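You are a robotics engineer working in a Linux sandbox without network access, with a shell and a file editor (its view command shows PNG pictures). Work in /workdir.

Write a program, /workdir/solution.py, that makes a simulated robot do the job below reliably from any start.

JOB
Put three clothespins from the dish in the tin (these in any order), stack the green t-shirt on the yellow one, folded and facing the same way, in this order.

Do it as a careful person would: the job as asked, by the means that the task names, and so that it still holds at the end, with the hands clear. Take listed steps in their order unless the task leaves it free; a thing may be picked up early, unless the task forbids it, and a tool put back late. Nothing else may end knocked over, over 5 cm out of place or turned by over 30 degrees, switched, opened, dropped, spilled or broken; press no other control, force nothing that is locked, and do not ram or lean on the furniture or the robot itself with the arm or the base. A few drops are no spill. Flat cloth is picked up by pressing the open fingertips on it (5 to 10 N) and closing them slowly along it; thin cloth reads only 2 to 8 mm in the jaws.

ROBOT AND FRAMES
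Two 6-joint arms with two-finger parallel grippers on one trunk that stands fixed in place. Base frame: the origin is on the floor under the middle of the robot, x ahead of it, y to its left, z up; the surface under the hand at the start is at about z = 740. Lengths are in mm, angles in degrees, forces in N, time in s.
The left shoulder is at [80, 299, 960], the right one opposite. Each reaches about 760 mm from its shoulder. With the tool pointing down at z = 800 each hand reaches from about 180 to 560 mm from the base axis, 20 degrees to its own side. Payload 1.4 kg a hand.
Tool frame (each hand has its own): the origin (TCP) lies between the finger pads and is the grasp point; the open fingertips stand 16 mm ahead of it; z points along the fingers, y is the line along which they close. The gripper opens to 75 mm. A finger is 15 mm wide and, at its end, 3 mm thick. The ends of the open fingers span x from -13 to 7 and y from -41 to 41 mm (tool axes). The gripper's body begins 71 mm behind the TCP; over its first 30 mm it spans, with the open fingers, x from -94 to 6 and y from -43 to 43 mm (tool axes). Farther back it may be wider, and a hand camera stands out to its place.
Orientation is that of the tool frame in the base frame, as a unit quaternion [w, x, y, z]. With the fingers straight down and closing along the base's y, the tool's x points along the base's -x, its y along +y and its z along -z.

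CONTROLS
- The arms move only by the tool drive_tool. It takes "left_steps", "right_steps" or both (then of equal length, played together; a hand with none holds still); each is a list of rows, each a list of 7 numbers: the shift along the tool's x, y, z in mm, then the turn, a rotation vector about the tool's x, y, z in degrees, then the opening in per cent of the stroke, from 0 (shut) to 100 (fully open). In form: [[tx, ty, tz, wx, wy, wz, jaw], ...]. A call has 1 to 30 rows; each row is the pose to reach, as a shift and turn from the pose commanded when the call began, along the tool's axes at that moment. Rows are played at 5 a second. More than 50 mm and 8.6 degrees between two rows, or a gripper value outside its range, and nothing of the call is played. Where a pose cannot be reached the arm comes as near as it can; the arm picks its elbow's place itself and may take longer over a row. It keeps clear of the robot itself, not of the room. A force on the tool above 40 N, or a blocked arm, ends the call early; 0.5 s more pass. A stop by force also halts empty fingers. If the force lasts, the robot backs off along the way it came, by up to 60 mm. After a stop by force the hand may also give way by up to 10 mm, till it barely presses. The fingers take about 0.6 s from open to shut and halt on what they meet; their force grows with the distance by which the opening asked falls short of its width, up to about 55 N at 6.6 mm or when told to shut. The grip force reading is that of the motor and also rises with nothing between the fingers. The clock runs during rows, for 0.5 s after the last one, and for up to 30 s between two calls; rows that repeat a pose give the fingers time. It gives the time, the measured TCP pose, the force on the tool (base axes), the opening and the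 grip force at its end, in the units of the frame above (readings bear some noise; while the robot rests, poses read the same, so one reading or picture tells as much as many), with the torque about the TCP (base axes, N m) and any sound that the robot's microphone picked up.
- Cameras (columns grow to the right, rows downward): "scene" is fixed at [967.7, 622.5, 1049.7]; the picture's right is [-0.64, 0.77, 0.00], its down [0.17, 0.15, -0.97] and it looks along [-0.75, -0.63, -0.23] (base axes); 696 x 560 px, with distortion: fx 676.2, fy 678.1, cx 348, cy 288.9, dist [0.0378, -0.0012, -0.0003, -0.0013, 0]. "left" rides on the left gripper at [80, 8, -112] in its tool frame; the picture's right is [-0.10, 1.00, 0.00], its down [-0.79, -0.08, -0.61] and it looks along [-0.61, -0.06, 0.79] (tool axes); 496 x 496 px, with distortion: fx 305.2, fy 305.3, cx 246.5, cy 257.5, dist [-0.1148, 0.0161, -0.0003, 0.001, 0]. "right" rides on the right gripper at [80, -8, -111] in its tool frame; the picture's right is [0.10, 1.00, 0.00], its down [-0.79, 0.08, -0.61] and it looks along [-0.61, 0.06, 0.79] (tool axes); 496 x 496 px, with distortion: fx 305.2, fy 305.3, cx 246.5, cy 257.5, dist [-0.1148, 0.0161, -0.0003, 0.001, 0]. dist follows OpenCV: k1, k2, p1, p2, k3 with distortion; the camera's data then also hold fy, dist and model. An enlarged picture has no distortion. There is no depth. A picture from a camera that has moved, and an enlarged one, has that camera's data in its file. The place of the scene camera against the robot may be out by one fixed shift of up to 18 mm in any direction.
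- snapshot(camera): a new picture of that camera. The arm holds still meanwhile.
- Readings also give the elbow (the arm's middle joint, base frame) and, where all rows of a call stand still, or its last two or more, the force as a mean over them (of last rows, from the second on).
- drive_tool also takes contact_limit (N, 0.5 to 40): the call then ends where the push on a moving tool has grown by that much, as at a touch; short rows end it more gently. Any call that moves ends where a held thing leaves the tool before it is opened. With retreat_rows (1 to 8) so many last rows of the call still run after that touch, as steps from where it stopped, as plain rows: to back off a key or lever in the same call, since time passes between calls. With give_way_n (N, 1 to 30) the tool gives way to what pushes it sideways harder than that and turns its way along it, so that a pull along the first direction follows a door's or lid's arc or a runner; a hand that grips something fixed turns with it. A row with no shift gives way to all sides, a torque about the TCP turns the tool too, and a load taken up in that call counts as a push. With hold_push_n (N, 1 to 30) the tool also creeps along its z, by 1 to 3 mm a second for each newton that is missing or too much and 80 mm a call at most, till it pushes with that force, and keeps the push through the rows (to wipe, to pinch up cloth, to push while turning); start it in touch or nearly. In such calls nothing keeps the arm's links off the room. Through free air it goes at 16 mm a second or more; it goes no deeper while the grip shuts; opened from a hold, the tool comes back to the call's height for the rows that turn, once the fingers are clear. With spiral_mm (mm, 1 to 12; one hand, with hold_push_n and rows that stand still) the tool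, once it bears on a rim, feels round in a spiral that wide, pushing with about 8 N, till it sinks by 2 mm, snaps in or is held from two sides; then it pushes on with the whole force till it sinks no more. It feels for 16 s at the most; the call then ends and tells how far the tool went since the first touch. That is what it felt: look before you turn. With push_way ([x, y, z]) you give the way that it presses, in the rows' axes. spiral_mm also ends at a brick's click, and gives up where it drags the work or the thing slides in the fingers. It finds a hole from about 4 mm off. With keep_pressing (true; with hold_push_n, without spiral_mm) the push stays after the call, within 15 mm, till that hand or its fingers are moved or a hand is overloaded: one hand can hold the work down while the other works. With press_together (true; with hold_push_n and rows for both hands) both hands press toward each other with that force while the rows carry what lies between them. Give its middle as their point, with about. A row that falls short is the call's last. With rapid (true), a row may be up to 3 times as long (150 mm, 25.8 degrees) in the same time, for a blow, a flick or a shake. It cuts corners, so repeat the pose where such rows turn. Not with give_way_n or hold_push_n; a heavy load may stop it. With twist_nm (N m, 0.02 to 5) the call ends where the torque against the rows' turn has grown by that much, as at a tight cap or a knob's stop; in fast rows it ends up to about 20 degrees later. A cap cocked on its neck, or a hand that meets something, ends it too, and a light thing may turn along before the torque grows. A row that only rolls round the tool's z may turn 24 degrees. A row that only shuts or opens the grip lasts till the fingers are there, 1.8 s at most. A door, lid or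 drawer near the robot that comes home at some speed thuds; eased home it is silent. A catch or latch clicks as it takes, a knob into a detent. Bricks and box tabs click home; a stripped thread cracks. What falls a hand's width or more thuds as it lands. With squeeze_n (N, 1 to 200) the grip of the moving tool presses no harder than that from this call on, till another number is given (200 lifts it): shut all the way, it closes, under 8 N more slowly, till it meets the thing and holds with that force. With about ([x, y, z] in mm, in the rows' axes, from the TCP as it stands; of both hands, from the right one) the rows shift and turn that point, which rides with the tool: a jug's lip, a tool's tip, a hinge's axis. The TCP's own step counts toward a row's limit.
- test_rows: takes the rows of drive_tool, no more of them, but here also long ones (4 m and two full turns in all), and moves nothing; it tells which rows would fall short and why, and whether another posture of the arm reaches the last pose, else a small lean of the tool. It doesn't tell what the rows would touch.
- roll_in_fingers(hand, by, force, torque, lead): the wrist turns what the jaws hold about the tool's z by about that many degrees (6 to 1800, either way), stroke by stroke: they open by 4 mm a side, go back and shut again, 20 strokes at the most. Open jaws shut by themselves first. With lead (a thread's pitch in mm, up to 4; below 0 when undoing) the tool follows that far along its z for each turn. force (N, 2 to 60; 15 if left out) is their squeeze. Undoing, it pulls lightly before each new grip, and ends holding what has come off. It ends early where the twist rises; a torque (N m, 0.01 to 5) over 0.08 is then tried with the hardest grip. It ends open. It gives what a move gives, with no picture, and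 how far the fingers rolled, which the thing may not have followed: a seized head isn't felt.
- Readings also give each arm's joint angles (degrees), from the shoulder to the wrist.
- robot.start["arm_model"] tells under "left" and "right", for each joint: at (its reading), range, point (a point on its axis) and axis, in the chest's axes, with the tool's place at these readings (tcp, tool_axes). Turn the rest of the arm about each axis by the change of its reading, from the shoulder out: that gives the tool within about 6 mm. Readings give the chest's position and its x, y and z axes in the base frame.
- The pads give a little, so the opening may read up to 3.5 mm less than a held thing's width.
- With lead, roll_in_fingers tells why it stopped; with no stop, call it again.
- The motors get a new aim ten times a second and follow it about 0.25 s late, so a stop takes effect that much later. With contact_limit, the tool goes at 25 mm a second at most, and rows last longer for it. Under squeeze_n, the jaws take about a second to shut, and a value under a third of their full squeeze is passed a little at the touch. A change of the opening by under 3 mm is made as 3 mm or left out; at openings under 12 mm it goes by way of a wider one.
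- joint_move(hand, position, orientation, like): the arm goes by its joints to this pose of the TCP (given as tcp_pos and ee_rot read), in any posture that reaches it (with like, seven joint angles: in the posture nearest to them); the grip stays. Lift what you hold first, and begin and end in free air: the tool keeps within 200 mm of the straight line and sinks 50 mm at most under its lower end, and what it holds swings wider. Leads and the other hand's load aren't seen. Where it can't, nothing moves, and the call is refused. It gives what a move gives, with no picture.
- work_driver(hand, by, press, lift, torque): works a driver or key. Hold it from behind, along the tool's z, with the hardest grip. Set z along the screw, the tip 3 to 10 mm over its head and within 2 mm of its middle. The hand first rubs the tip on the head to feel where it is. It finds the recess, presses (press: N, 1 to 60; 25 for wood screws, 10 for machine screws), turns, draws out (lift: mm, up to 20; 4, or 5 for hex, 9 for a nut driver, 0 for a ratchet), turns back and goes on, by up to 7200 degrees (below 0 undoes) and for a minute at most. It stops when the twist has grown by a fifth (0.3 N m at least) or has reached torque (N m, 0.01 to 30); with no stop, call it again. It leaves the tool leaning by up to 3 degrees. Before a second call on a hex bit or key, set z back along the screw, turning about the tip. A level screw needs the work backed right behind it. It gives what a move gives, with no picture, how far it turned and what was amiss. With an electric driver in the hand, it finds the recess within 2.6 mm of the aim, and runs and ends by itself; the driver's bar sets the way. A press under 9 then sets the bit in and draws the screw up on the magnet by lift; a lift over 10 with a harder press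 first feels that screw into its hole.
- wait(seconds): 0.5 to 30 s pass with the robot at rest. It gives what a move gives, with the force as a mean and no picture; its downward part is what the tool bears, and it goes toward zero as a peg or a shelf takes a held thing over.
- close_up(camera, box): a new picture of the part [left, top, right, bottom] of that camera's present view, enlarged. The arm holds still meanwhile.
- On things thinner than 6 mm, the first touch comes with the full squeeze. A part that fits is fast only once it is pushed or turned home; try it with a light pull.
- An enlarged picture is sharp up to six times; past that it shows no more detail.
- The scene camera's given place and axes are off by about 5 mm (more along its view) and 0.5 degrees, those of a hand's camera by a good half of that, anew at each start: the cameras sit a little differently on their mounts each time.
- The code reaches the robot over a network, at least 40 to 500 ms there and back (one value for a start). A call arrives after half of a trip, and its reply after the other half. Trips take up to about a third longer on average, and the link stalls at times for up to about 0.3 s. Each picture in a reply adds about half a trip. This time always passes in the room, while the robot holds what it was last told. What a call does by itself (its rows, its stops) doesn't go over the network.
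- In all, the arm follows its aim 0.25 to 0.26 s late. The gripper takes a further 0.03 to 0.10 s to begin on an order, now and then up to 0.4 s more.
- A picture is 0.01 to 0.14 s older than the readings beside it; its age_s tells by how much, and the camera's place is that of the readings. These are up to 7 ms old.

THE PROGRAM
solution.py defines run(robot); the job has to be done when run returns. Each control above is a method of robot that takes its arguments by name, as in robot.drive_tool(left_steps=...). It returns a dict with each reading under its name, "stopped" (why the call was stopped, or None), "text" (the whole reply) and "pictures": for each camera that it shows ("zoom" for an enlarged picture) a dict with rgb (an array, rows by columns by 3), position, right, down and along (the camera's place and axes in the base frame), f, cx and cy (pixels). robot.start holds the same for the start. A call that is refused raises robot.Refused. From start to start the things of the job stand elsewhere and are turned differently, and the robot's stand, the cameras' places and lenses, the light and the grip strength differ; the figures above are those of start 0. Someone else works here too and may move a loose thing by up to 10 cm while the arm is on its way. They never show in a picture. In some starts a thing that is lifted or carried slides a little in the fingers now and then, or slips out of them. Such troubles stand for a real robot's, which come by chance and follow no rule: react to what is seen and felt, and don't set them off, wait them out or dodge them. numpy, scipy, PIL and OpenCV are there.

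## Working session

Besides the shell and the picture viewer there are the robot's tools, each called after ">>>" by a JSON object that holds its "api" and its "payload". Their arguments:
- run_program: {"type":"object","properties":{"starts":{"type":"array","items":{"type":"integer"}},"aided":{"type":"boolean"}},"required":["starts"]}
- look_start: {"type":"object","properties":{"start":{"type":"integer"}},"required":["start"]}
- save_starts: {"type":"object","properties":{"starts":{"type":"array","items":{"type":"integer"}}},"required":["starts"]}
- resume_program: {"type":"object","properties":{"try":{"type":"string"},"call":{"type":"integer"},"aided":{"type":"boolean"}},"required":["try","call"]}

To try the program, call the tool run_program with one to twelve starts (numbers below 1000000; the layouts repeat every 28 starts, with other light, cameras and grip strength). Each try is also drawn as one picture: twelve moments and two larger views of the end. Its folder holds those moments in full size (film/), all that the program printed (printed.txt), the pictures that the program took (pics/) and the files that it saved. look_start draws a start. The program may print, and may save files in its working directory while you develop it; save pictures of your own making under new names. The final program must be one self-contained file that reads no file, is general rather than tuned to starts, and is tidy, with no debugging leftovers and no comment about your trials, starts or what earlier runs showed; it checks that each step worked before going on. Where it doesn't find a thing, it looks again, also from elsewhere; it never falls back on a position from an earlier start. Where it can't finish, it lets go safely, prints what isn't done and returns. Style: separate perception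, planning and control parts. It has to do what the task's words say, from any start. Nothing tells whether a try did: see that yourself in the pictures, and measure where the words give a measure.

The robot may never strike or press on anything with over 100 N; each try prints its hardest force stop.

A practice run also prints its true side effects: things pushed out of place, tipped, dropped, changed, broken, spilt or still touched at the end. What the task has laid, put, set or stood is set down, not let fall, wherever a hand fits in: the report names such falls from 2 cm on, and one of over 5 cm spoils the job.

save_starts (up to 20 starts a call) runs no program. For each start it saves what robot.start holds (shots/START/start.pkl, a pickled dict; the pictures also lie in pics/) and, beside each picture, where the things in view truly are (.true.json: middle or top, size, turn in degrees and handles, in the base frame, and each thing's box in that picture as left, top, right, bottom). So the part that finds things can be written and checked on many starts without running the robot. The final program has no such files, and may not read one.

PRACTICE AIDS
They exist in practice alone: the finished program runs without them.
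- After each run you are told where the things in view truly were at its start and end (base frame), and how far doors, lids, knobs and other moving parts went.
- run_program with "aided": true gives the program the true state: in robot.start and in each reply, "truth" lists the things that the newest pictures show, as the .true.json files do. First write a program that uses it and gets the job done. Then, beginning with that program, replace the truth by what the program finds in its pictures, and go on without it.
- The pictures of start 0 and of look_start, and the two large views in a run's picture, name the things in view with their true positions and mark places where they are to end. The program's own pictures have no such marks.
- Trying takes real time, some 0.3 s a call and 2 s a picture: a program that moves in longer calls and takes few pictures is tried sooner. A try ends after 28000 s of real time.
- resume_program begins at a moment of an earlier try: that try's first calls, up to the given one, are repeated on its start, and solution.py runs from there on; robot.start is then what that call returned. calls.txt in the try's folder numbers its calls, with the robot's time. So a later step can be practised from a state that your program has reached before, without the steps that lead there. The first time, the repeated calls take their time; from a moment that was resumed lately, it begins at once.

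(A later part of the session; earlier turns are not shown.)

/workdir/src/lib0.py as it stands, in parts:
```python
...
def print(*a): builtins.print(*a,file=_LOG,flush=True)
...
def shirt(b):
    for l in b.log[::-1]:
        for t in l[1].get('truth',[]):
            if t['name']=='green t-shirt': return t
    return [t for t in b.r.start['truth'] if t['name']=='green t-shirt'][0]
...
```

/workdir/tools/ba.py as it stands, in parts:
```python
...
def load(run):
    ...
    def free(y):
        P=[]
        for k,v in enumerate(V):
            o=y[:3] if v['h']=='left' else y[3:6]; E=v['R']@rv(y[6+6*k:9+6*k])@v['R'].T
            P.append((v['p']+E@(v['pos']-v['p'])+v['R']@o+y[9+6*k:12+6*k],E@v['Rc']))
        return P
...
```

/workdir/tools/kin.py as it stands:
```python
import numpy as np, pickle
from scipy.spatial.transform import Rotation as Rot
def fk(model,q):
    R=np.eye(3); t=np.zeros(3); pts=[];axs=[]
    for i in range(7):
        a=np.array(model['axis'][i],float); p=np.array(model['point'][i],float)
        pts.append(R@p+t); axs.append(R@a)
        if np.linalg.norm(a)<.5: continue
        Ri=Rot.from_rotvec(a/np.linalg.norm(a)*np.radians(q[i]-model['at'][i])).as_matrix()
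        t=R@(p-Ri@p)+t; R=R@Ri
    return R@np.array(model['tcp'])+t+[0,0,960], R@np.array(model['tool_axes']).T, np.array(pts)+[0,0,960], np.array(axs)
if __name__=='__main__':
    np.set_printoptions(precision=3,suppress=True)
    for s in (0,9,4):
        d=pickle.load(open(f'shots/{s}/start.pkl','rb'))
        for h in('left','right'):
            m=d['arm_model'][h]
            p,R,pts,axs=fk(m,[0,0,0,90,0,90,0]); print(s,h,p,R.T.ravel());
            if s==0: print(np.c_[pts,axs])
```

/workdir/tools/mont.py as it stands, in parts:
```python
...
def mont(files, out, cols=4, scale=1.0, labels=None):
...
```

View /workdir/v/a.jpg

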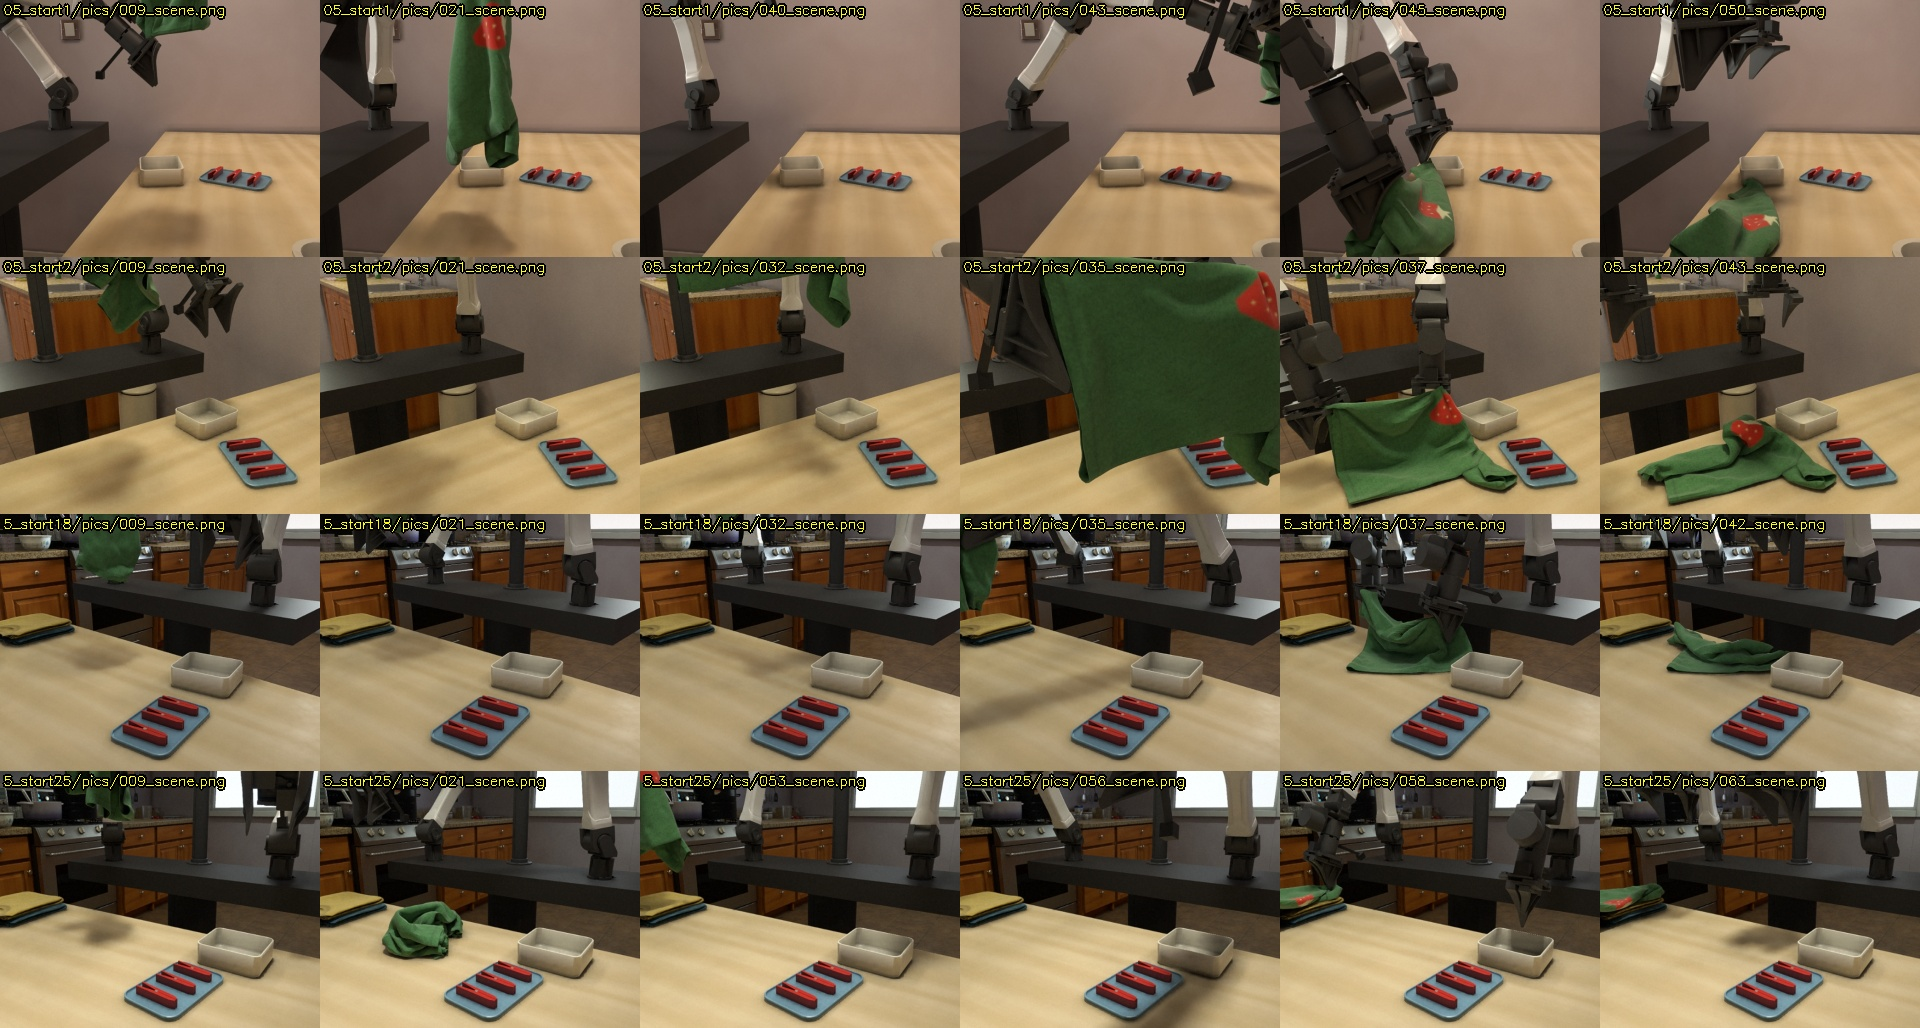

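View /workdir/v/b.jpg

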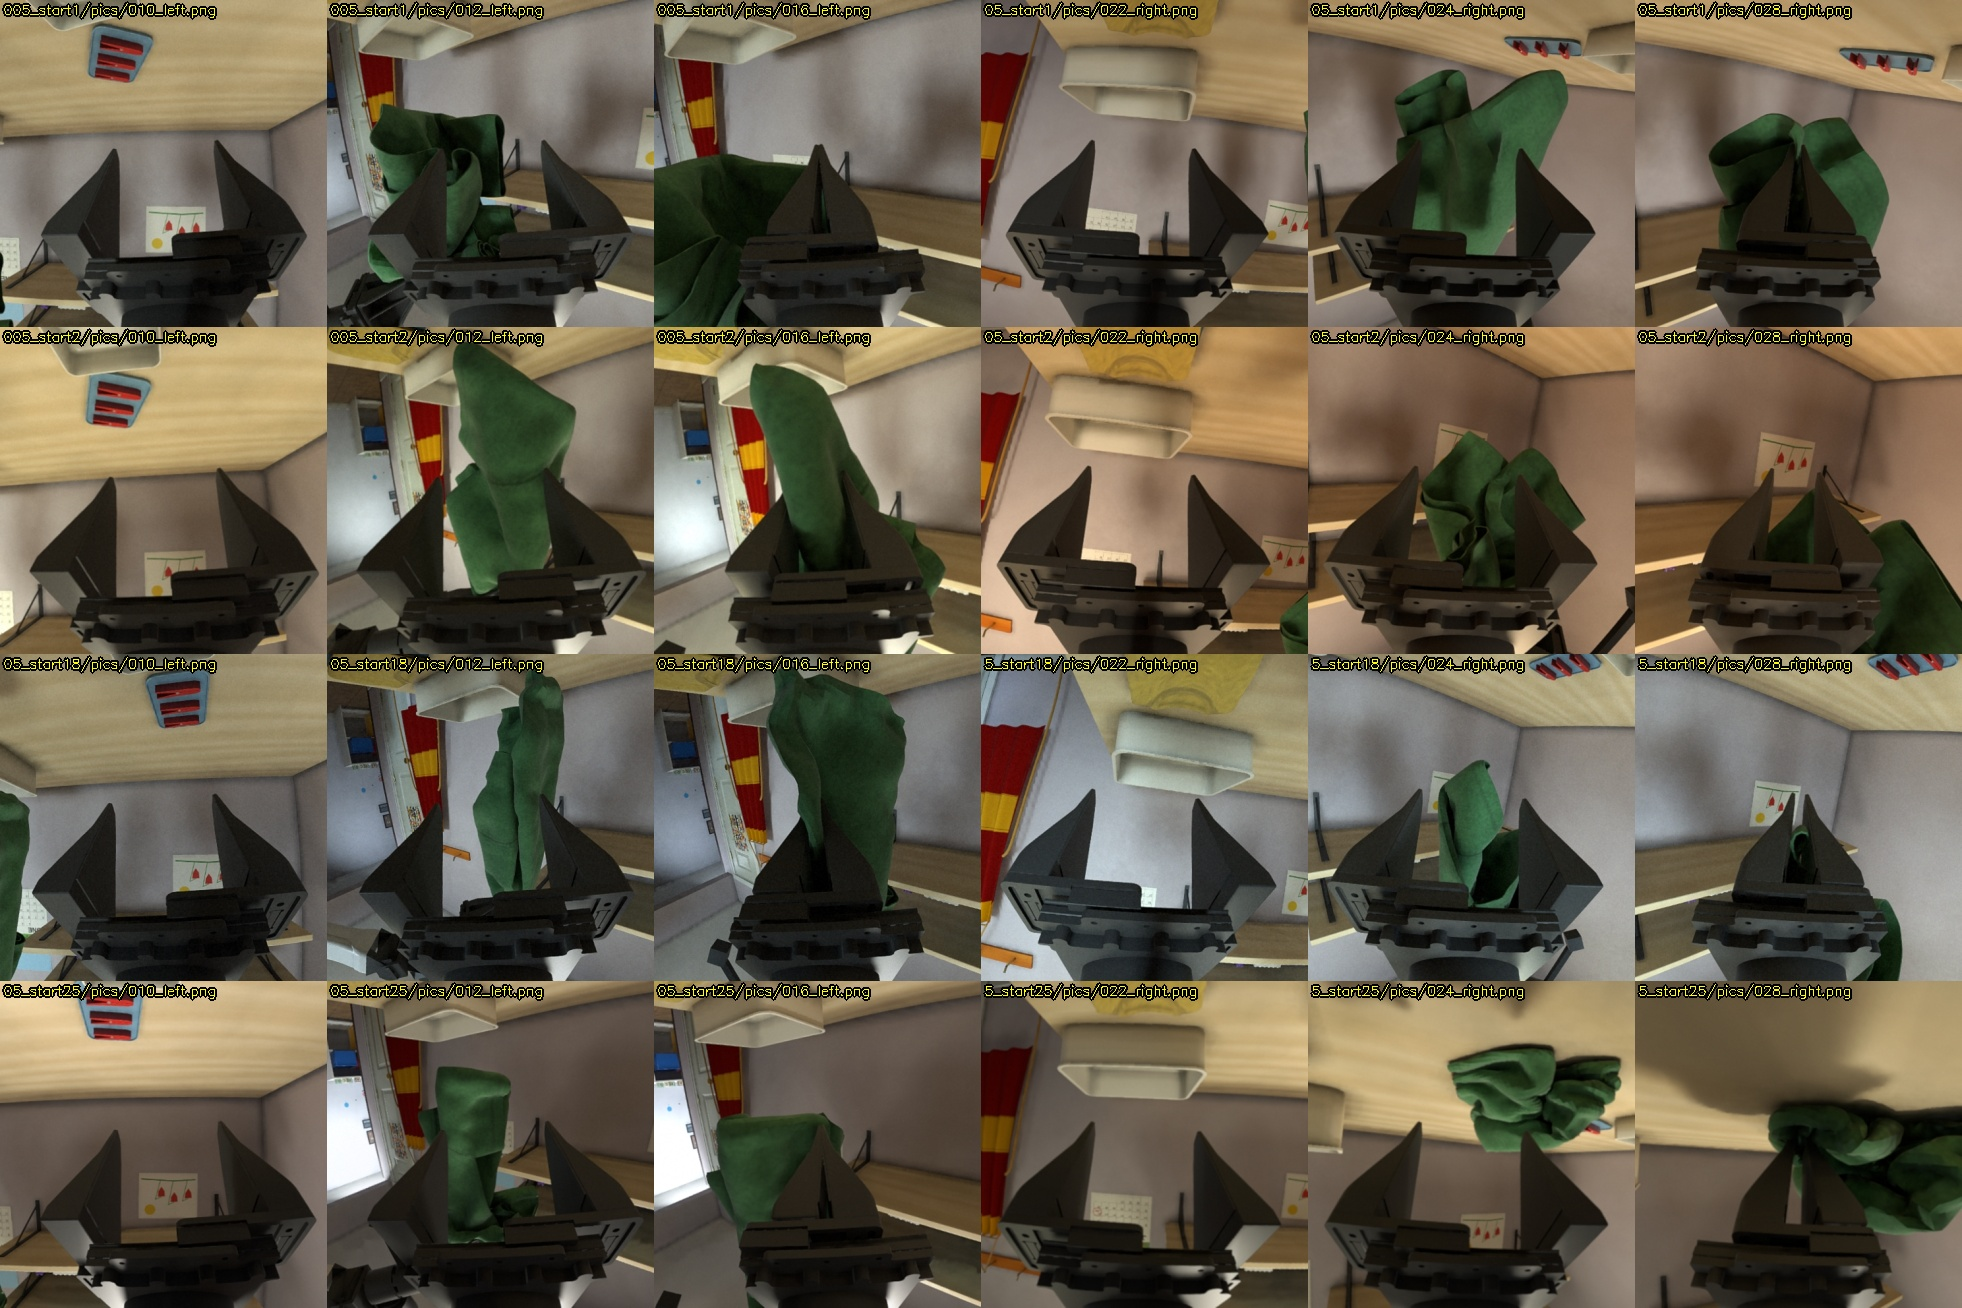

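```bash
cd /workdir; cat > tools/col.py <<'EOF'
import sys,pickle,numpy as np,cv2
sys.path.insert(0,'tools'); from mont import mont
ims=[]
def proj(P,c):
    X=(P-c['position'])@np.c_[c['right'],c['down'],c['along']]; x=X[:,:2]/X[:,2:]; r2=(x**2).sum(1,keepdims=True); d=c['dist']
    return x*(1+d[0]*r2+d[1]*r2*r2)*[c['f'],c['fy']]+[c['cx'],c['cy']]
allpts=np.zeros((600,600,3),np.uint8); G={'left':[],'right':[]}
for s in range(28):
    d=pickle.load(open(f'shots/{s}/start.pkl','rb'))
    for h in('left','right'):
        c=d['pictures'][h]; im=cv2.GaussianBlur(c['rgb'],(0,0),1).astype(float)+4
        G[h].append(c['rgb'].max(2)<75)
        P=np.array([[x,y,740] for x in range(300,800,10) for y in range(-500,600,10)],float); u=proj(P,c).round().astype(int)
        u=u[(u[:,0]>0)&(u[:,0]<496)&(u[:,1]>0)&(u[:,1]<300)]; px=im[u[:,1],u[:,0]]; px=px[px.sum(1)>np.percentile(px.sum(1),45)]
        t=np.median(px,0)
        if s<10: print(s,h,t.round(),end=' ; ')
        n=(im/t)[100:330].reshape(-1,3); n=n[::3]
        a=np.log(n[:,0]/n[:,1]); b=np.log(n[:,2]/n[:,1]); k=n.max(1)>.2
        allpts[np.clip(300-b[k]*200,0,599).astype(int),np.clip(200+a[k]*200,0,599).astype(int)]=np.clip(n[k][:,::-1]*[130,180,215],0,255)
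allpts[300,::4]=allpts[::4,200]=255; allpts[::50,::50]=255
mont([allpts]+[(np.mean(G[h],0)*255).astype(np.uint8) for h in G],'v/a.png',3,1,['x=log R/G, y=log B/G; dots .25','left','right'])
EOF
python3 tools/col.py
```

```text
0 left [188. 170. 135.] ; 0 right [218. 196. 154.] ; 1 left [168. 150. 109.] ; 1 right [160. 134.  93.] ; 2 left [202. 177. 123.] ; 2 right [191. 149.  95.] ; 3 left [180. 163. 123.] ; 3 right [207. 186. 141.] ; 4 left [230. 202. 163.] ; 4 right [200. 185. 148.] ; 5 left [156. 142. 108.] ; 5 right [174. 159. 124.] ; 6 left [258. 235. 169.] ; 6 right [198. 174. 123.] ; 7 left [221. 189. 137.] ; 7 right [162. 138. 100.] ; 8 left [211. 188. 140.] ; 8 right [193. 172. 128.] ; 9 left [193. 179. 142.] ; 9 right [162. 146. 109.] ; 
```

View /workdir/v/a.png

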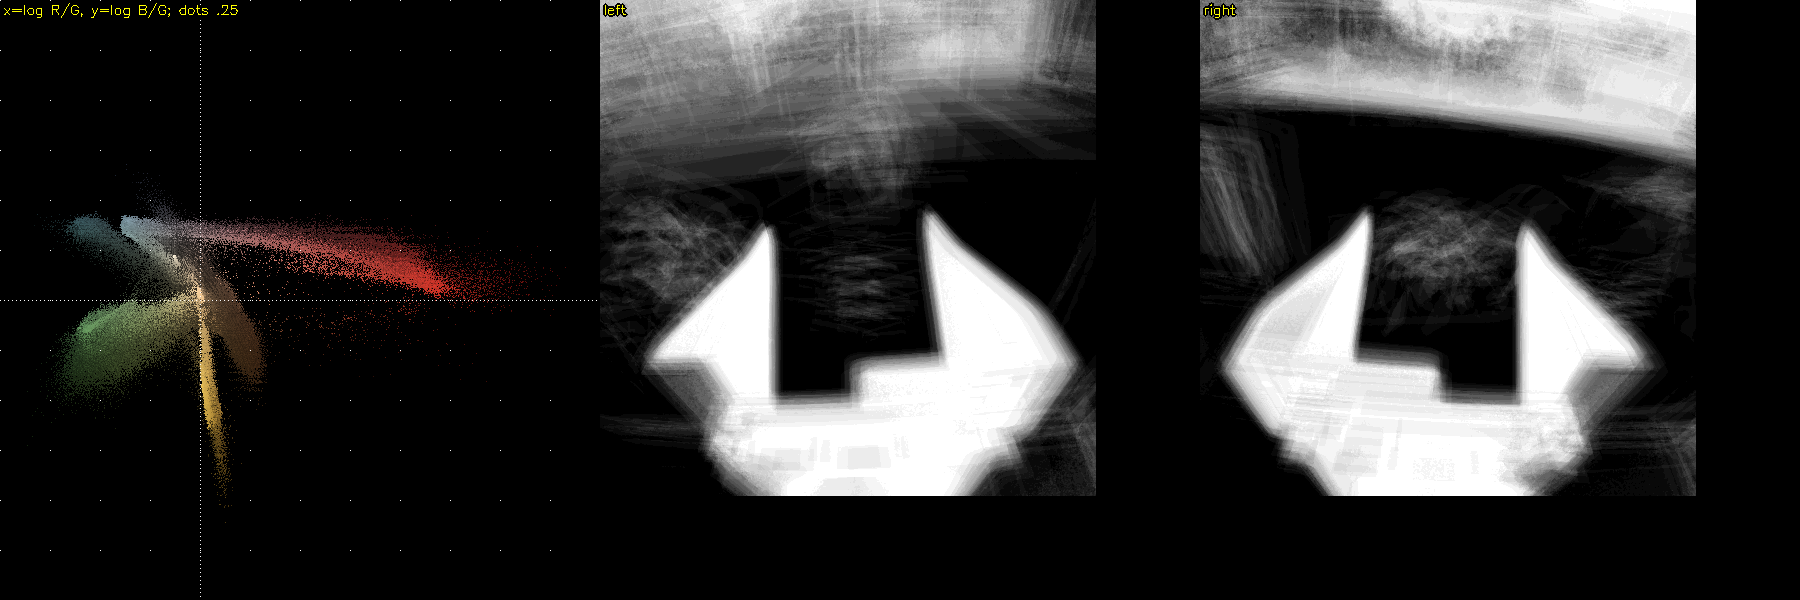

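```bash
cd /workdir; cat > src/00_head.py <<'EOF'
"""Puts three clothespins in the tin, then spreads, folds and stacks the green t-shirt.

Parts: geometry, perception, planning, control, and the job's steps.
Lengths are in mm and angles in degrees, in the robot's base frame.
"""
import cv2
import numpy as np
from scipy.optimize import least_squares
from scipy.spatial.transform import Rotation

HANDS = ("left", "right")
OTHER = {"left": "right", "right": "left"}
SIDE = {"left": 1.0, "right": -1.0}
TABLE_Z = 740.0
TIP_AHEAD = 16.0        # fingertips ahead of the TCP
STROKE = 75.0           # widest opening of a gripper
UP = np.array([0.0, 0.0, 1.0])


class Failure(Exception):
    """A step that could not be done."""


EOF
cat > src/10_geom.py <<'EOF'
# ----------------------------------------------------------------------------
# Geometry
# ----------------------------------------------------------------------------

JOINT_LIMITS = np.array([[-145, 170], [-85, 115], [5, 172], [-86, 86], [5, 175], [-115, 115]])
UPPER_ARM, FOREARM, FOREARM_BEND = 264.0, 252.2, 13.76
WRIST, HAND_LENGTH, HAND_OFFSET = 74.0, 166.3, 44.0
LONGEST_REACH = 508.0   # shoulder to wrist


def turn(axis, angle):
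    return Rotation.from_euler(axis, angle, degrees=True).as_matrix()


def twist(vector):
    return Rotation.from_rotvec(vector, degrees=True).as_matrix()


def unit(v):
    v = np.asarray(v, float)
    return v / max(np.linalg.norm(v), 1e-9)


def heading(angle):
    return np.array([np.cos(np.radians(angle)), np.sin(np.radians(angle))])


def angle_of(v):
    return float(np.degrees(np.arctan2(v[1], v[0])))


def normal_of(v):
    """The vector turned a quarter turn to the left."""
    return np.array([-v[1], v[0]])


def wrap(angle, period=360.0):
    return (angle + period / 2) % period - period / 2


def at_height(xy, z):
    return np.array([xy[0], xy[1], z], float)


def arm_base(hand):
    return np.array([60.0, 300.0 * SIDE[hand]])


def bearing(hand, point):
    return angle_of(np.asarray(point)[:2] - arm_base(hand))


def tool_axes(toward, lean=0.0, yaw=None):
    """Fingers down, leaning toward one direction; the camera looks toward yaw."""
    roll = 0.0 if yaw is None else toward - yaw
    return turn("z", toward) @ turn("y", -lean) @ np.diag([-1.0, 1.0, -1.0]) @ turn("z", roll)


def joint_angles(hand, point, axes):
    """The six joint angles of a tool pose, or None beyond the arm's reach."""
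    wrist = point - HAND_LENGTH * axes[:, 2] - HAND_OFFSET * axes[:, 0]
    offset = wrist[:2] - arm_base(hand)
    swing = angle_of(offset)
    local = turn("z", -swing) @ axes
    yaw = np.degrees(np.arcsin(np.clip(local[1, 2], -1, 1)))
    pitch = np.degrees(np.arctan2(-local[2, 2], local[0, 2]))
    out, up = np.array([np.linalg.norm(offset) - 20, wrist[2] - 960]) - WRIST * heading(-pitch)
    span = np.hypot(out, up)
    if not 60 < span < LONGEST_REACH:
        return None
    bend = np.arccos((span ** 2 - UPPER_ARM ** 2 - FOREARM ** 2) / (2 * UPPER_ARM * FOREARM))
    shoulder = np.degrees(np.arctan2(out, up) - np.arctan2(
        FOREARM * np.sin(bend), UPPER_ARM + FOREARM * np.cos(bend)))
    elbow = np.degrees(bend) + FOREARM_BEND
    rest = (turn("y", pitch) @ turn("z", yaw)).T @ local
    roll = np.degrees(np.arctan2(rest[2, 1], rest[1, 1]))
    side = SIDE[hand]
    return np.array([-side * swing, shoulder, elbow, pitch - shoulder - elbow + 90,
                     90 + side * yaw, -side * roll])


def reachable(hand, point, axes, margin=0.0):
    q = joint_angles(hand, np.asarray(point, float), axes)
    return q is not None and bool(np.all((q > JOINT_LIMITS[:, 0] + margin)
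                                         & (q < JOINT_LIMITS[:, 1] - margin)))


def least_lean(hand, point, yaw=None, start=0.0, limit=115.0):
    """The tool axes that reach a point with the fingers nearest to straight down, or None."""
    for lean in np.arange(start, limit + 1, 2.0):
        axes = tool_axes(bearing(hand, point), lean, yaw)
        if reachable(hand, point, axes):
            return axes
    return None


EOF
cat > src/20_view.py <<'EOF'
# ----------------------------------------------------------------------------
# Perception: pictures, colours and the cameras' true aim
# ----------------------------------------------------------------------------

OPEN_GRIPPER_OUTLINE = np.array([
    [30, 496], [30, 350], [156, 215], [178, 215], [184, 388], [245, 388], [245, 352], [335, 345],
    [316, 200], [338, 198], [362, 228], [460, 300], [490, 360], [490, 496]])


class View:
    """One picture of a hand camera, with the tool pose at which it was taken."""

    def __init__(self, hand, picture, point, axes, joints):
        self.hand, self.rgb = hand, picture["rgb"]
        self.point, self.axes, self.joints = point, axes, joints
        self.read_position = np.array(picture["position"], float)
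        self.read_frame = np.column_stack([picture["right"], picture["down"], picture["along"]])
        self.position, self.frame = self.read_position, self.read_frame
        self.focal = np.array([picture["f"], picture.get("fy", picture["f"])])
        self.centre = np.array([picture["cx"], picture["cy"]])
        self.distortion = np.array(picture.get("dist", np.zeros(5)), float)
        self.clear = self._clear_of_gripper()
        self._colours = None

    def _clear_of_gripper(self):
        clear = np.ones(self.rgb.shape[:2], np.uint8)
        cv2.fillPoly(clear, [OPEN_GRIPPER_OUTLINE], 0)
        if self.hand == "right":
            clear = np.roll(clear[:, ::-1], -2, axis=1)
        clear[:2] = clear[-2:] = 0
        clear[:, :2] = clear[:, -2:] = 0
        return clear > 0

    def aim(self, error, slack=None):
        """Corrects the camera's pose for the wrist's pitch, yaw and roll error and its mount."""
        before_roll = self.axes @ turn("z", -SIDE[self.hand] * self.joints[-1])
        shift = twist(before_roll @ (error[:3] if slack is None else error[:3] + slack))
        self.frame = shift @ self.read_frame
        self.position = self.point + shift @ (self.read_position - self.point + self.axes @ error[3:6])
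        return self

    def rays(self, pixels):
        matrix = np.array([[self.focal[0], 0, self.centre[0]], [0, self.focal[1], self.centre[1]], [0, 0, 1]])
        flat = cv2.undistortPoints(np.float64(pixels).reshape(-1, 1, 2), matrix, self.distortion)
        return np.column_stack([flat.reshape(-1, 2), np.ones(len(flat))])

    def hit(self, rays, z):
        """Where rays (camera axes) meet a level plane."""
        way = rays @ self.frame.T
        return self.position[:2] + way[:, :2] * ((z - self.position[2]) / np.minimum(way[:, 2], -0.02))[:, None]

    def pixels(self, points):
        local = (points - self.position) @ self.frame
        flat = local[..., :2] / np.maximum(local[..., 2:], 1.0)
        radius = np.minimum((flat ** 2).sum(-1, keepdims=True), 3.0)
        return flat * (1 + self.distortion[0] * radius + self.distortion[1] * radius ** 2) * self.focal + self.centre

    def colours(self):
        """Redness, blueness and brightness of each pixel, measured against the table top."""
        if self._colours is None:
            smooth = cv2.GaussianBlur(self.rgb.astype(np.float32), (0, 0), 0.8) + 4
            red, blue = np.log(smooth[..., 0] / smooth[..., 1]), np.log(smooth[..., 2] / smooth[..., 1])
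            light = smooth[..., 1]
            wood = self.clear & (red > -0.02) & (red < 0.36) & (blue < -0.12) & (blue > -0.58)
            if wood.sum() > 500:
                wood &= light > 0.8 * np.percentile(light[wood], 85)
                table = np.median(smooth[wood], axis=0)
            else:
                table = np.array([190.0, 168.0, 125.0])
            self._colours = (red - np.log(table[0] / table[1]), blue - np.log(table[2] / table[1]), light / table[1])
        return self._colours

    def mask(self, colour):
        red, blue, light = self.colours()
        found = {
            "green": lambda: (red < -0.24) & (blue < 0.12),
            "red": lambda: red > 0.5,
            "blue": lambda: (red < -0.2) & (blue > 0.22) & (light > 0.33),
            "yellow": lambda: (blue < -0.3) & (red > -0.1) & (red < 0.12 - 0.12 * blue) & (light > 0.4),
            "wood": lambda: (np.abs(red) < 0.12) & (blue > -0.25) & (blue < 0.13) & (light > 0.45),
        }[colour]()
        return found & self.clear


def blobs(mask, least_area=20):
    """The connected parts of a mask, largest first."""
    count, labels, stats, _ = cv2.connectedComponentsWithStats(mask.astype(np.uint8))
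    order = sorted(range(1, count), key=lambda k: -stats[k, cv2.CC_STAT_AREA])
    return [labels == k for k in order if stats[k, cv2.CC_STAT_AREA] >= least_area]


def disc(radius):
    size = 2 * int(round(radius)) + 1
    return cv2.getStructuringElement(cv2.MORPH_ELLIPSE, (size, size))


def grown(mask, radius):
    return cv2.dilate(mask.astype(np.uint8), disc(radius)) > 0


def shrunk(mask, radius):
    return cv2.erode(mask.astype(np.uint8), disc(radius)) > 0


def outline_of(mask):
    contours, _ = cv2.findContours(mask.astype(np.uint8), cv2.RETR_EXTERNAL, cv2.CHAIN_APPROX_NONE)
    return max(contours, key=cv2.contourArea)[:, 0]


def filled(mask):
    result = np.zeros(mask.shape, np.uint8)
    contours, _ = cv2.findContours(mask.astype(np.uint8), cv2.RETR_EXTERNAL, cv2.CHAIN_APPROX_NONE)
    cv2.drawContours(result, contours, -1, 1, -1)
    return result > 0


COMPASS = np.array([heading(a) for a in range(0, 360, 15)])
LANDMARKS = {"blue": (TABLE_Z + 2, TABLE_Z + 8), "yellow": (TABLE_Z + 28, TABLE_Z + 38)}


class Sighting:
    """The outline of the dish (blue) or of the pile's top shirt (yellow) in one view."""

    def __init__(self, view, colour, mask):
        self.view, self.colour = view, colour
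        contour = outline_of(mask)
        hidden = grown(~view.clear | view.mask("green"), 4)
        hull = cv2.convexHull(contour)[:, 0]
        self.rays = view.rays(hull)
        self.free = ~hidden[hull[:, 1], hull[:, 0]]
        self.valid = self.free[(view.hit(self.rays, LANDMARKS[colour][1]) @ COMPASS.T).argmax(0)]

    def extents(self):
        """How far the thing reaches in each compass direction."""
        return np.min([(self.view.hit(self.rays, z) @ COMPASS.T).max(0) for z in LANDMARKS[self.colour]], axis=0)


def sight(view, colour):
    """The dish or the yellow shirt in a view, told by colour, size and side of the table."""
    mask = view.mask(colour)
    if colour == "blue":
        mask = (mask | (view.mask("red") & grown(mask, 6))) & ~grown(shrunk(view.mask("yellow"), 2), 25)
        mask = shrunk(grown(mask, 2), 2)
    for blob in blobs(grown(shrunk(mask, 1), 1), 300)[:3]:
        flat = view.hit(view.rays(outline_of(blob)), LANDMARKS[colour][1])
        area, middle = cv2.contourArea(flat.astype(np.float32)), flat.mean(0)
        least, most = (7000, 30000) if colour == "blue" else (14000, 70000)
        if least < area < most and 250 < middle[0] < 800:
            return Sighting(view, colour, blob)
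    return None


def calibrate(views):
    """Each hand's aiming error, from making all views agree on the dish and the pile."""
    sightings = [s for view in views for s in (sight(view, "blue"), sight(view, "yellow")) if s is not None]
    spread = np.concatenate([np.tile([4.0, 4.0, 4.0, 2.0, 2.0, 2.0], 2), np.full(3 * len(views), 0.25)])

    def misfit(x):
        x = x * spread
        for k, view in enumerate(views):
            view.aim(x[:6] if view.hand == "left" else x[6:12], x[12 + 3 * k:15 + 3 * k])
        parts = []
        for colour in LANDMARKS:
            group = [s for s in sightings if s.colour == colour]
            if len(group) > 1:
                extents, valid = np.array([s.extents() for s in group]), np.array([s.valid for s in group])
                mean = (extents * valid).sum(0) / np.maximum(valid.sum(0), 1)
                parts.append((extents - mean)[valid] / 3.0)
        return np.concatenate(parts + [x / spread])

    result = least_squares(misfit, np.zeros(len(spread)), loss="soft_l1", max_nfev=25)
    misfit(result.x)
    x = result.x * spread
    return {"left": x[:6], "right": x[6:12]}, sightings


EOF
cat > tools/cal1.py <<'EOF'
import sys,time; sys.path.insert(0,'tools')
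for f in ('00_head','10_geom','20_view'): exec(open(f'src/{f}.py').read())
import ba
np.set_printoptions(precision=1,suppress=True,linewidth=170)
for run in sys.argv[1:]:
    V,log=ba.load(run); T={t['name']:t for l in log for t in l[1].get('truth',[])}
    views=[View(v['h'],dict(v['c'],rgb=v['im'][...,::-1]),v['p'],v['R'],v['q']) for v in V]
    t=time.time(); err,S=calibrate(views); print(run,err,time.time()-t)
    for s in S:
        n='dish' if s.colour=='blue' else 'folded yellow t-shirt'
        a=s.extents(); s.view.aim(err[s.view.hand]); e=s.extents(); v=s.valid&np.roll(s.valid,12)
        if v.sum()<10 or n not in T: continue
        c=[np.linalg.lstsq(COMPASS[v],((x-np.roll(x,12))/2)[v],rcond=None)[0]-T[n]['centre'][:2] for x in(a,e)]
        print('  ',views.index(s.view),s.view.hand[0],s.colour[0],v.sum(),c[0],c[1],end=';')
    print()
EOF
python3 tools/cal1.py runs/004_start*
```

```text
runs/004_start1 {'left': array([ 0.1,  1. ,  0.6, -2.4,  1.7, -2.7]), 'right': array([-3.2, -2.4, -2.3,  0.2, -5.6, -1.6])} 4.155069351196289
   0 l b 14 [16.1  2.7] [16.6  5.5];   1 l b 14 [15.4  1.2] [28.   5.3];   2 l b 12 [18.1 -2.7] [30.  -0.9];   3 l b 24 [15.8  2. ] [6.  9.1];   4 l b 12 [15.1  1.4] [12.1  1.2];   5 l b 12 [16.   2.5] [20.8  3.2];   6 l b 12 [14.3  6.2] [16.6  8.6];   7 l b 14 [16.6  1.7] [17.1  2.4];   9 l b 18 [15.8 -4.2] [11.4 -4.9];   10 l b 14 [16.2  2.4] [16.9  3.5];   11 r y 12 [-14.7   9.3] [-14.8  12.8];   12 r b 14 [15.1  3.3] [12.3  6.9];   13 r b 24 [16.5  1.1] [  9.5 -12.9];   14 r b 16 [16.3  1.1] [  8.2 -13.4];   16 r y 12 [-11.5   7.4] [-10.9   7.5];   18 r y 22 [-13.9   6. ] [-28.    0.9];   19 r b 24 [16.5  1.1] [  9.8 -12.9];
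runs/004_start12 {'left': array([-0.6, -1.6, -1.9, -0.9,  3. ,  5.5]), 'right': array([ 0.1,  0.5, -1.4,  1.5,  0.9, -6.8])} 4.081401348114014
   0 l b 24 [-12.8  -4.9] [-13.2  -6.9];   1 l b 24 [-12.7  -4.1] [-11.9  -3.8];   2 l b 18 [-13.   -4.9] [-14.5  -5.2];   3 l b 24 [-12.8  -5.4] [-12.2  -9.7];   4 l b 24 [-12.1  -3.7] [-11.2  -3.1];   5 l b 22 [-13.2  -3.9] [-14.4  -3.8];   6 l b 14 [-15.3  -3.7] [-28.4  -9.5];   7 l b 16 [-14.9  -2.3] [-15.7  -1.5];   8 l b 20 [-8.1 -8.2] [-24.4 -18.1];   9 l b 16 [-11.4  -1.3] [-10.8  -0.6];   10 l b 24 [-12.9  -4.4] [-13.7  -4.8];   11 r y 12 [-9.4 -4.1] [-12.6  -4. ];   12 r y 12 [-10.5  -3.3] [-11.9  -3.4];   13 r b 10 [-18.8  -2. ] [-18.4  -5.8];   15 r b 12 [-15.5  -3.2] [-6.5 -0.2];   18 r y 22 [-8.2 -5.9] [-8.  -8.6];   19 r b 10 [-19.5  -1.6] [-19.   -3.7];
runs/004_start20 {'left': array([ 0.1, -0.5, -3.6, -3.7,  1.7,  0.3]), 'right': array([ 1.3, -0.8, -0.6, 11.9, -3.4,  0. ])} 3.736067295074463
   0 l b 24 [-2.3 -3. ] [-2.7 -3.2];   1 l b 22 [-2.  -3.3] [-0.7 -5.2];   2 l b 24 [-2.  -3.2] [-1.3 -4.2];   3 l b 16 [-2.  -3.1] [-2.5 -4. ];   5 l b 24 [-2.8 -3.2] [-3.3 -3.4];   6 l b 18 [-7.8  1.8] [-13.4   0.1];   7 l b 14 [-2.2 -1.7] [-1.6 -0.8];   9 l b 12 [-1.7 -1.6] [-1.8 -1.5];   10 l b 24 [-2.2 -3.3] [-1.6 -4.3];   11 r y 12 [-10.8  -9.1] [-10.8 -11.5];   12 r b 12 [-3.4 -2.8] [-5.8 -8.1];   13 r b 24 [-2.3 -2.8] [-2.8 -2. ];   14 r b 14 [-2.3 -2.2] [3.9 3.1];   15 r b 14 [-5.5 -0.4] [ 6.1 11.1];   18 r y 12 [ -6.7 -11.1] [ -5.5 -12.1];   19 r b 24 [-2.  -3.1] [-1.8 -4.1];
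runs/004_start6 {'left': array([ 0.1, -1.2, -0.7,  0.2,  0.1,  4. ]), 'right': array([ 2.4, -2.3, -5. ,  2.1, -1.7,  2.4])} 3.2993528842926025
   1 l b 24 [-9.   1.4] [-9.2 -0.9];   2 l b 12 [-8.6  0. ] [-11.4  -2.9];   3 l b 24 [-8.9  0.9] [-9.1 -1.9];   4 l b 24 [-8.6  2. ] [-6.7  1.9];   5 l b 24 [-8.9  1.4] [-9.4  0.5];   6 l b 14 [-9.8  1.2] [-16.8  -1.6];   7 l b 20 [-8.7  2.5] [-8.3  3. ];   8 l b 12 [-10.6   3.4] [-20.    2.5];   9 l b 24 [-8.4  2.7] [-6.5  3. ];   10 l b 24 [-9.   1.7] [-9.7  1.3];   11 r y 10 [-0.9  1.6] [7.7 1.3];   12 r y 14 [-2.3  7.6] [-2.1 10.1];   13 r b 12 [-9.   1.3] [-9.   5.6];   15 r b 24 [-9.2  2.5] [ 4.5 28. ];   18 r y 12 [-1.5  4.5] [ 4.8 16.3];   19 r b 14 [-9.2  1.8] [-10.4   6.5];
```

```bash
cd /workdir; cat > tools/cal2.py <<'EOF'
import sys,time,pickle; sys.path.insert(0,'tools')
for f in ('00_head','10_geom','20_view'): exec(open(f'src/{f}.py').read())
import ba
from kin import fk
np.set_printoptions(precision=1,suppress=True,linewidth=170)
def rrect(w,h,r,n=8):
    return np.array([[sx*(w/2-r)+r*np.cos(a),sy*(h/2-r)+r*np.sin(a)] for k,(sx,sy) in enumerate([(1,1),(-1,1),(-1,-1),(1,-1)]) for a in np.linspace(k*np.pi/2,(k+1)*np.pi/2,n)])
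def tips(v):
    g=v.rgb.max(2).astype(float); out=[]
    return out
for run in sys.argv[1:]:
    V,log=ba.load(run); T={t['name']:t for l in log for t in l[1].get('truth',[])}
    am=pickle.load(open(f"shots/{run.split('start')[1]}/start.pkl",'rb'))['arm_model']
    views=[View(v['h'],dict(v['c'],rgb=v['im'][...,::-1]),v['p'],v['R'],v['q']) for v in V]
    d=T['dish']; sup=((rrect(110,170,16)@turn('z',d['yaw'])[:2,:2].T+d['centre'][:2])@COMPASS.T).max(0)
    for h in HANDS[:1]:
        S=[s for s in (sight(v,'blue') for v in views if v.hand==h) if s]
        def setj(x,tcp):
            for s in S:
                v=s.view; p0,R0,_,_=fk(am[h],v.joints); p1,R1,_,_=fk(am[h],v.joints+np.r_[x[:2],0,x[2:6]])
                E=R1@R0.T; v.dp=p1-p0; p=v.point+(0 if tcp else v.dp); R=E@v.axes
                v.position=p+E@(v.read_position-v.point)+R@x[6:9]; v.frame=R@twist(x[9:12])@v.axes.T@v.read_frame
        for tcp in(0,1):
            def f(x):
                setj(x,tcp); return np.concatenate([(s.extents()-sup-x[12])[s.valid]/2 for s in S]+[x[:12]/([6]*6+[3]*3+[.4]*3)])
            r=least_squares(f,np.zeros(13)); r=least_squares(f,r.x,loss='soft_l1'); f(r.x)
            print(run,h,'tcp' if tcp else 'joint','cost %.0f'%r.cost,r.x,'dp',np.mean([s.view.dp for s in S],0))
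            print('    ',np.array([np.sqrt(np.mean((s.extents()-sup-r.x[12])[s.valid]**2)) for s in S]))
EOF
python3 tools/cal2.py runs/004_start*
```

```text
runs/004_start1 left joint cost 91 [-1.4  0.2 -1.1  2.7 -3.1  0.2  5.2  1.9 -7.2  0.2 -0.1 -0.1 -1.3] dp [-6.3  0.9  5.1]
     [1.4 1.8 0.7 0.8 0.7 1.2 6.8 1.3 4.7 8.  1.1]
runs/004_start1 left tcp cost 111 [ -1.2   1.2   1.2   1.2  -3.   -0.   14.8   4.2 -12.    0.7  -1.5  -0.1  -1.2] dp [-10.3   0.8 -10. ]
     [1.7 1.8 1.2 1.3 1.1 1.8 5.4 1.2 5.3 8.1 1.3]
runs/004_start12 left joint cost 161 [ 0.9  0.  -1.2  0.3  1.4  2.3 10.6  6.   8.6  0.3 -2.7 -0.1 -4.3] dp [ 4.3 -1.7  4.8]
     [ 1.2  1.1  1.4  2.4  1.   1.6  3.1  3.4 13.1  1.3  1.6]
runs/004_start12 left tcp cost 165 [-1.5 -0.8 -0.8 -0.8  0.8  0.4  2.7  3.4 -0.   0.3 -1.1 -0.1 -4.2] dp [ 4.6 10.8  6.6]
     [ 1.6  1.7  1.5  2.3  1.1  1.1  3.9  3.9 13.9  1.4  1.4]
runs/004_start20 left joint cost 76 [-0.  -0.  -1.2  1.3  0.4  3.9 -0.8  2.5  7.6 -0.2 -1.  -0.1 -2.8] dp [-0.2 -1.2  5.4]
     [1.1 0.9 0.7 1.4 0.8 0.9 9.5 1.2 6.4 0.9 0.8]
runs/004_start20 left tcp cost 81 [-0.7  0.   0.   0.   0.6  3.5 -1.8  0.3 -0.1 -0.  -0.6 -0.  -2.7] dp [ 2.2  3.4 -0.1]
     [0.9 1.1 0.7 1.7 1.  1.1 9.5 1.4 6.4 1.3 1.1]
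runs/004_start6 left joint cost 52 [ 0.6  0.6 -0.8 -0.2  0.9  0.6  5.5 -1.9  2.4 -0.  -1.6  0.1 -4.4] dp [ 3.9 -1.2 -0.4]
     [1.  1.1 2.2 1.1 1.4 1.3 1.1 2.3 1.4 1.5]
runs/004_start6 left tcp cost 53 [-0.3 -0.5 -0.5 -0.5  0.5 -0.1  2.6 -3.7  1.9 -0.2 -0.9  0.  -3.9] dp [3.9 3.7 4.6]
     [1.2 1.  2.4 1.1 1.1 1.2 1.3 2.8 1.5 1.2]
```

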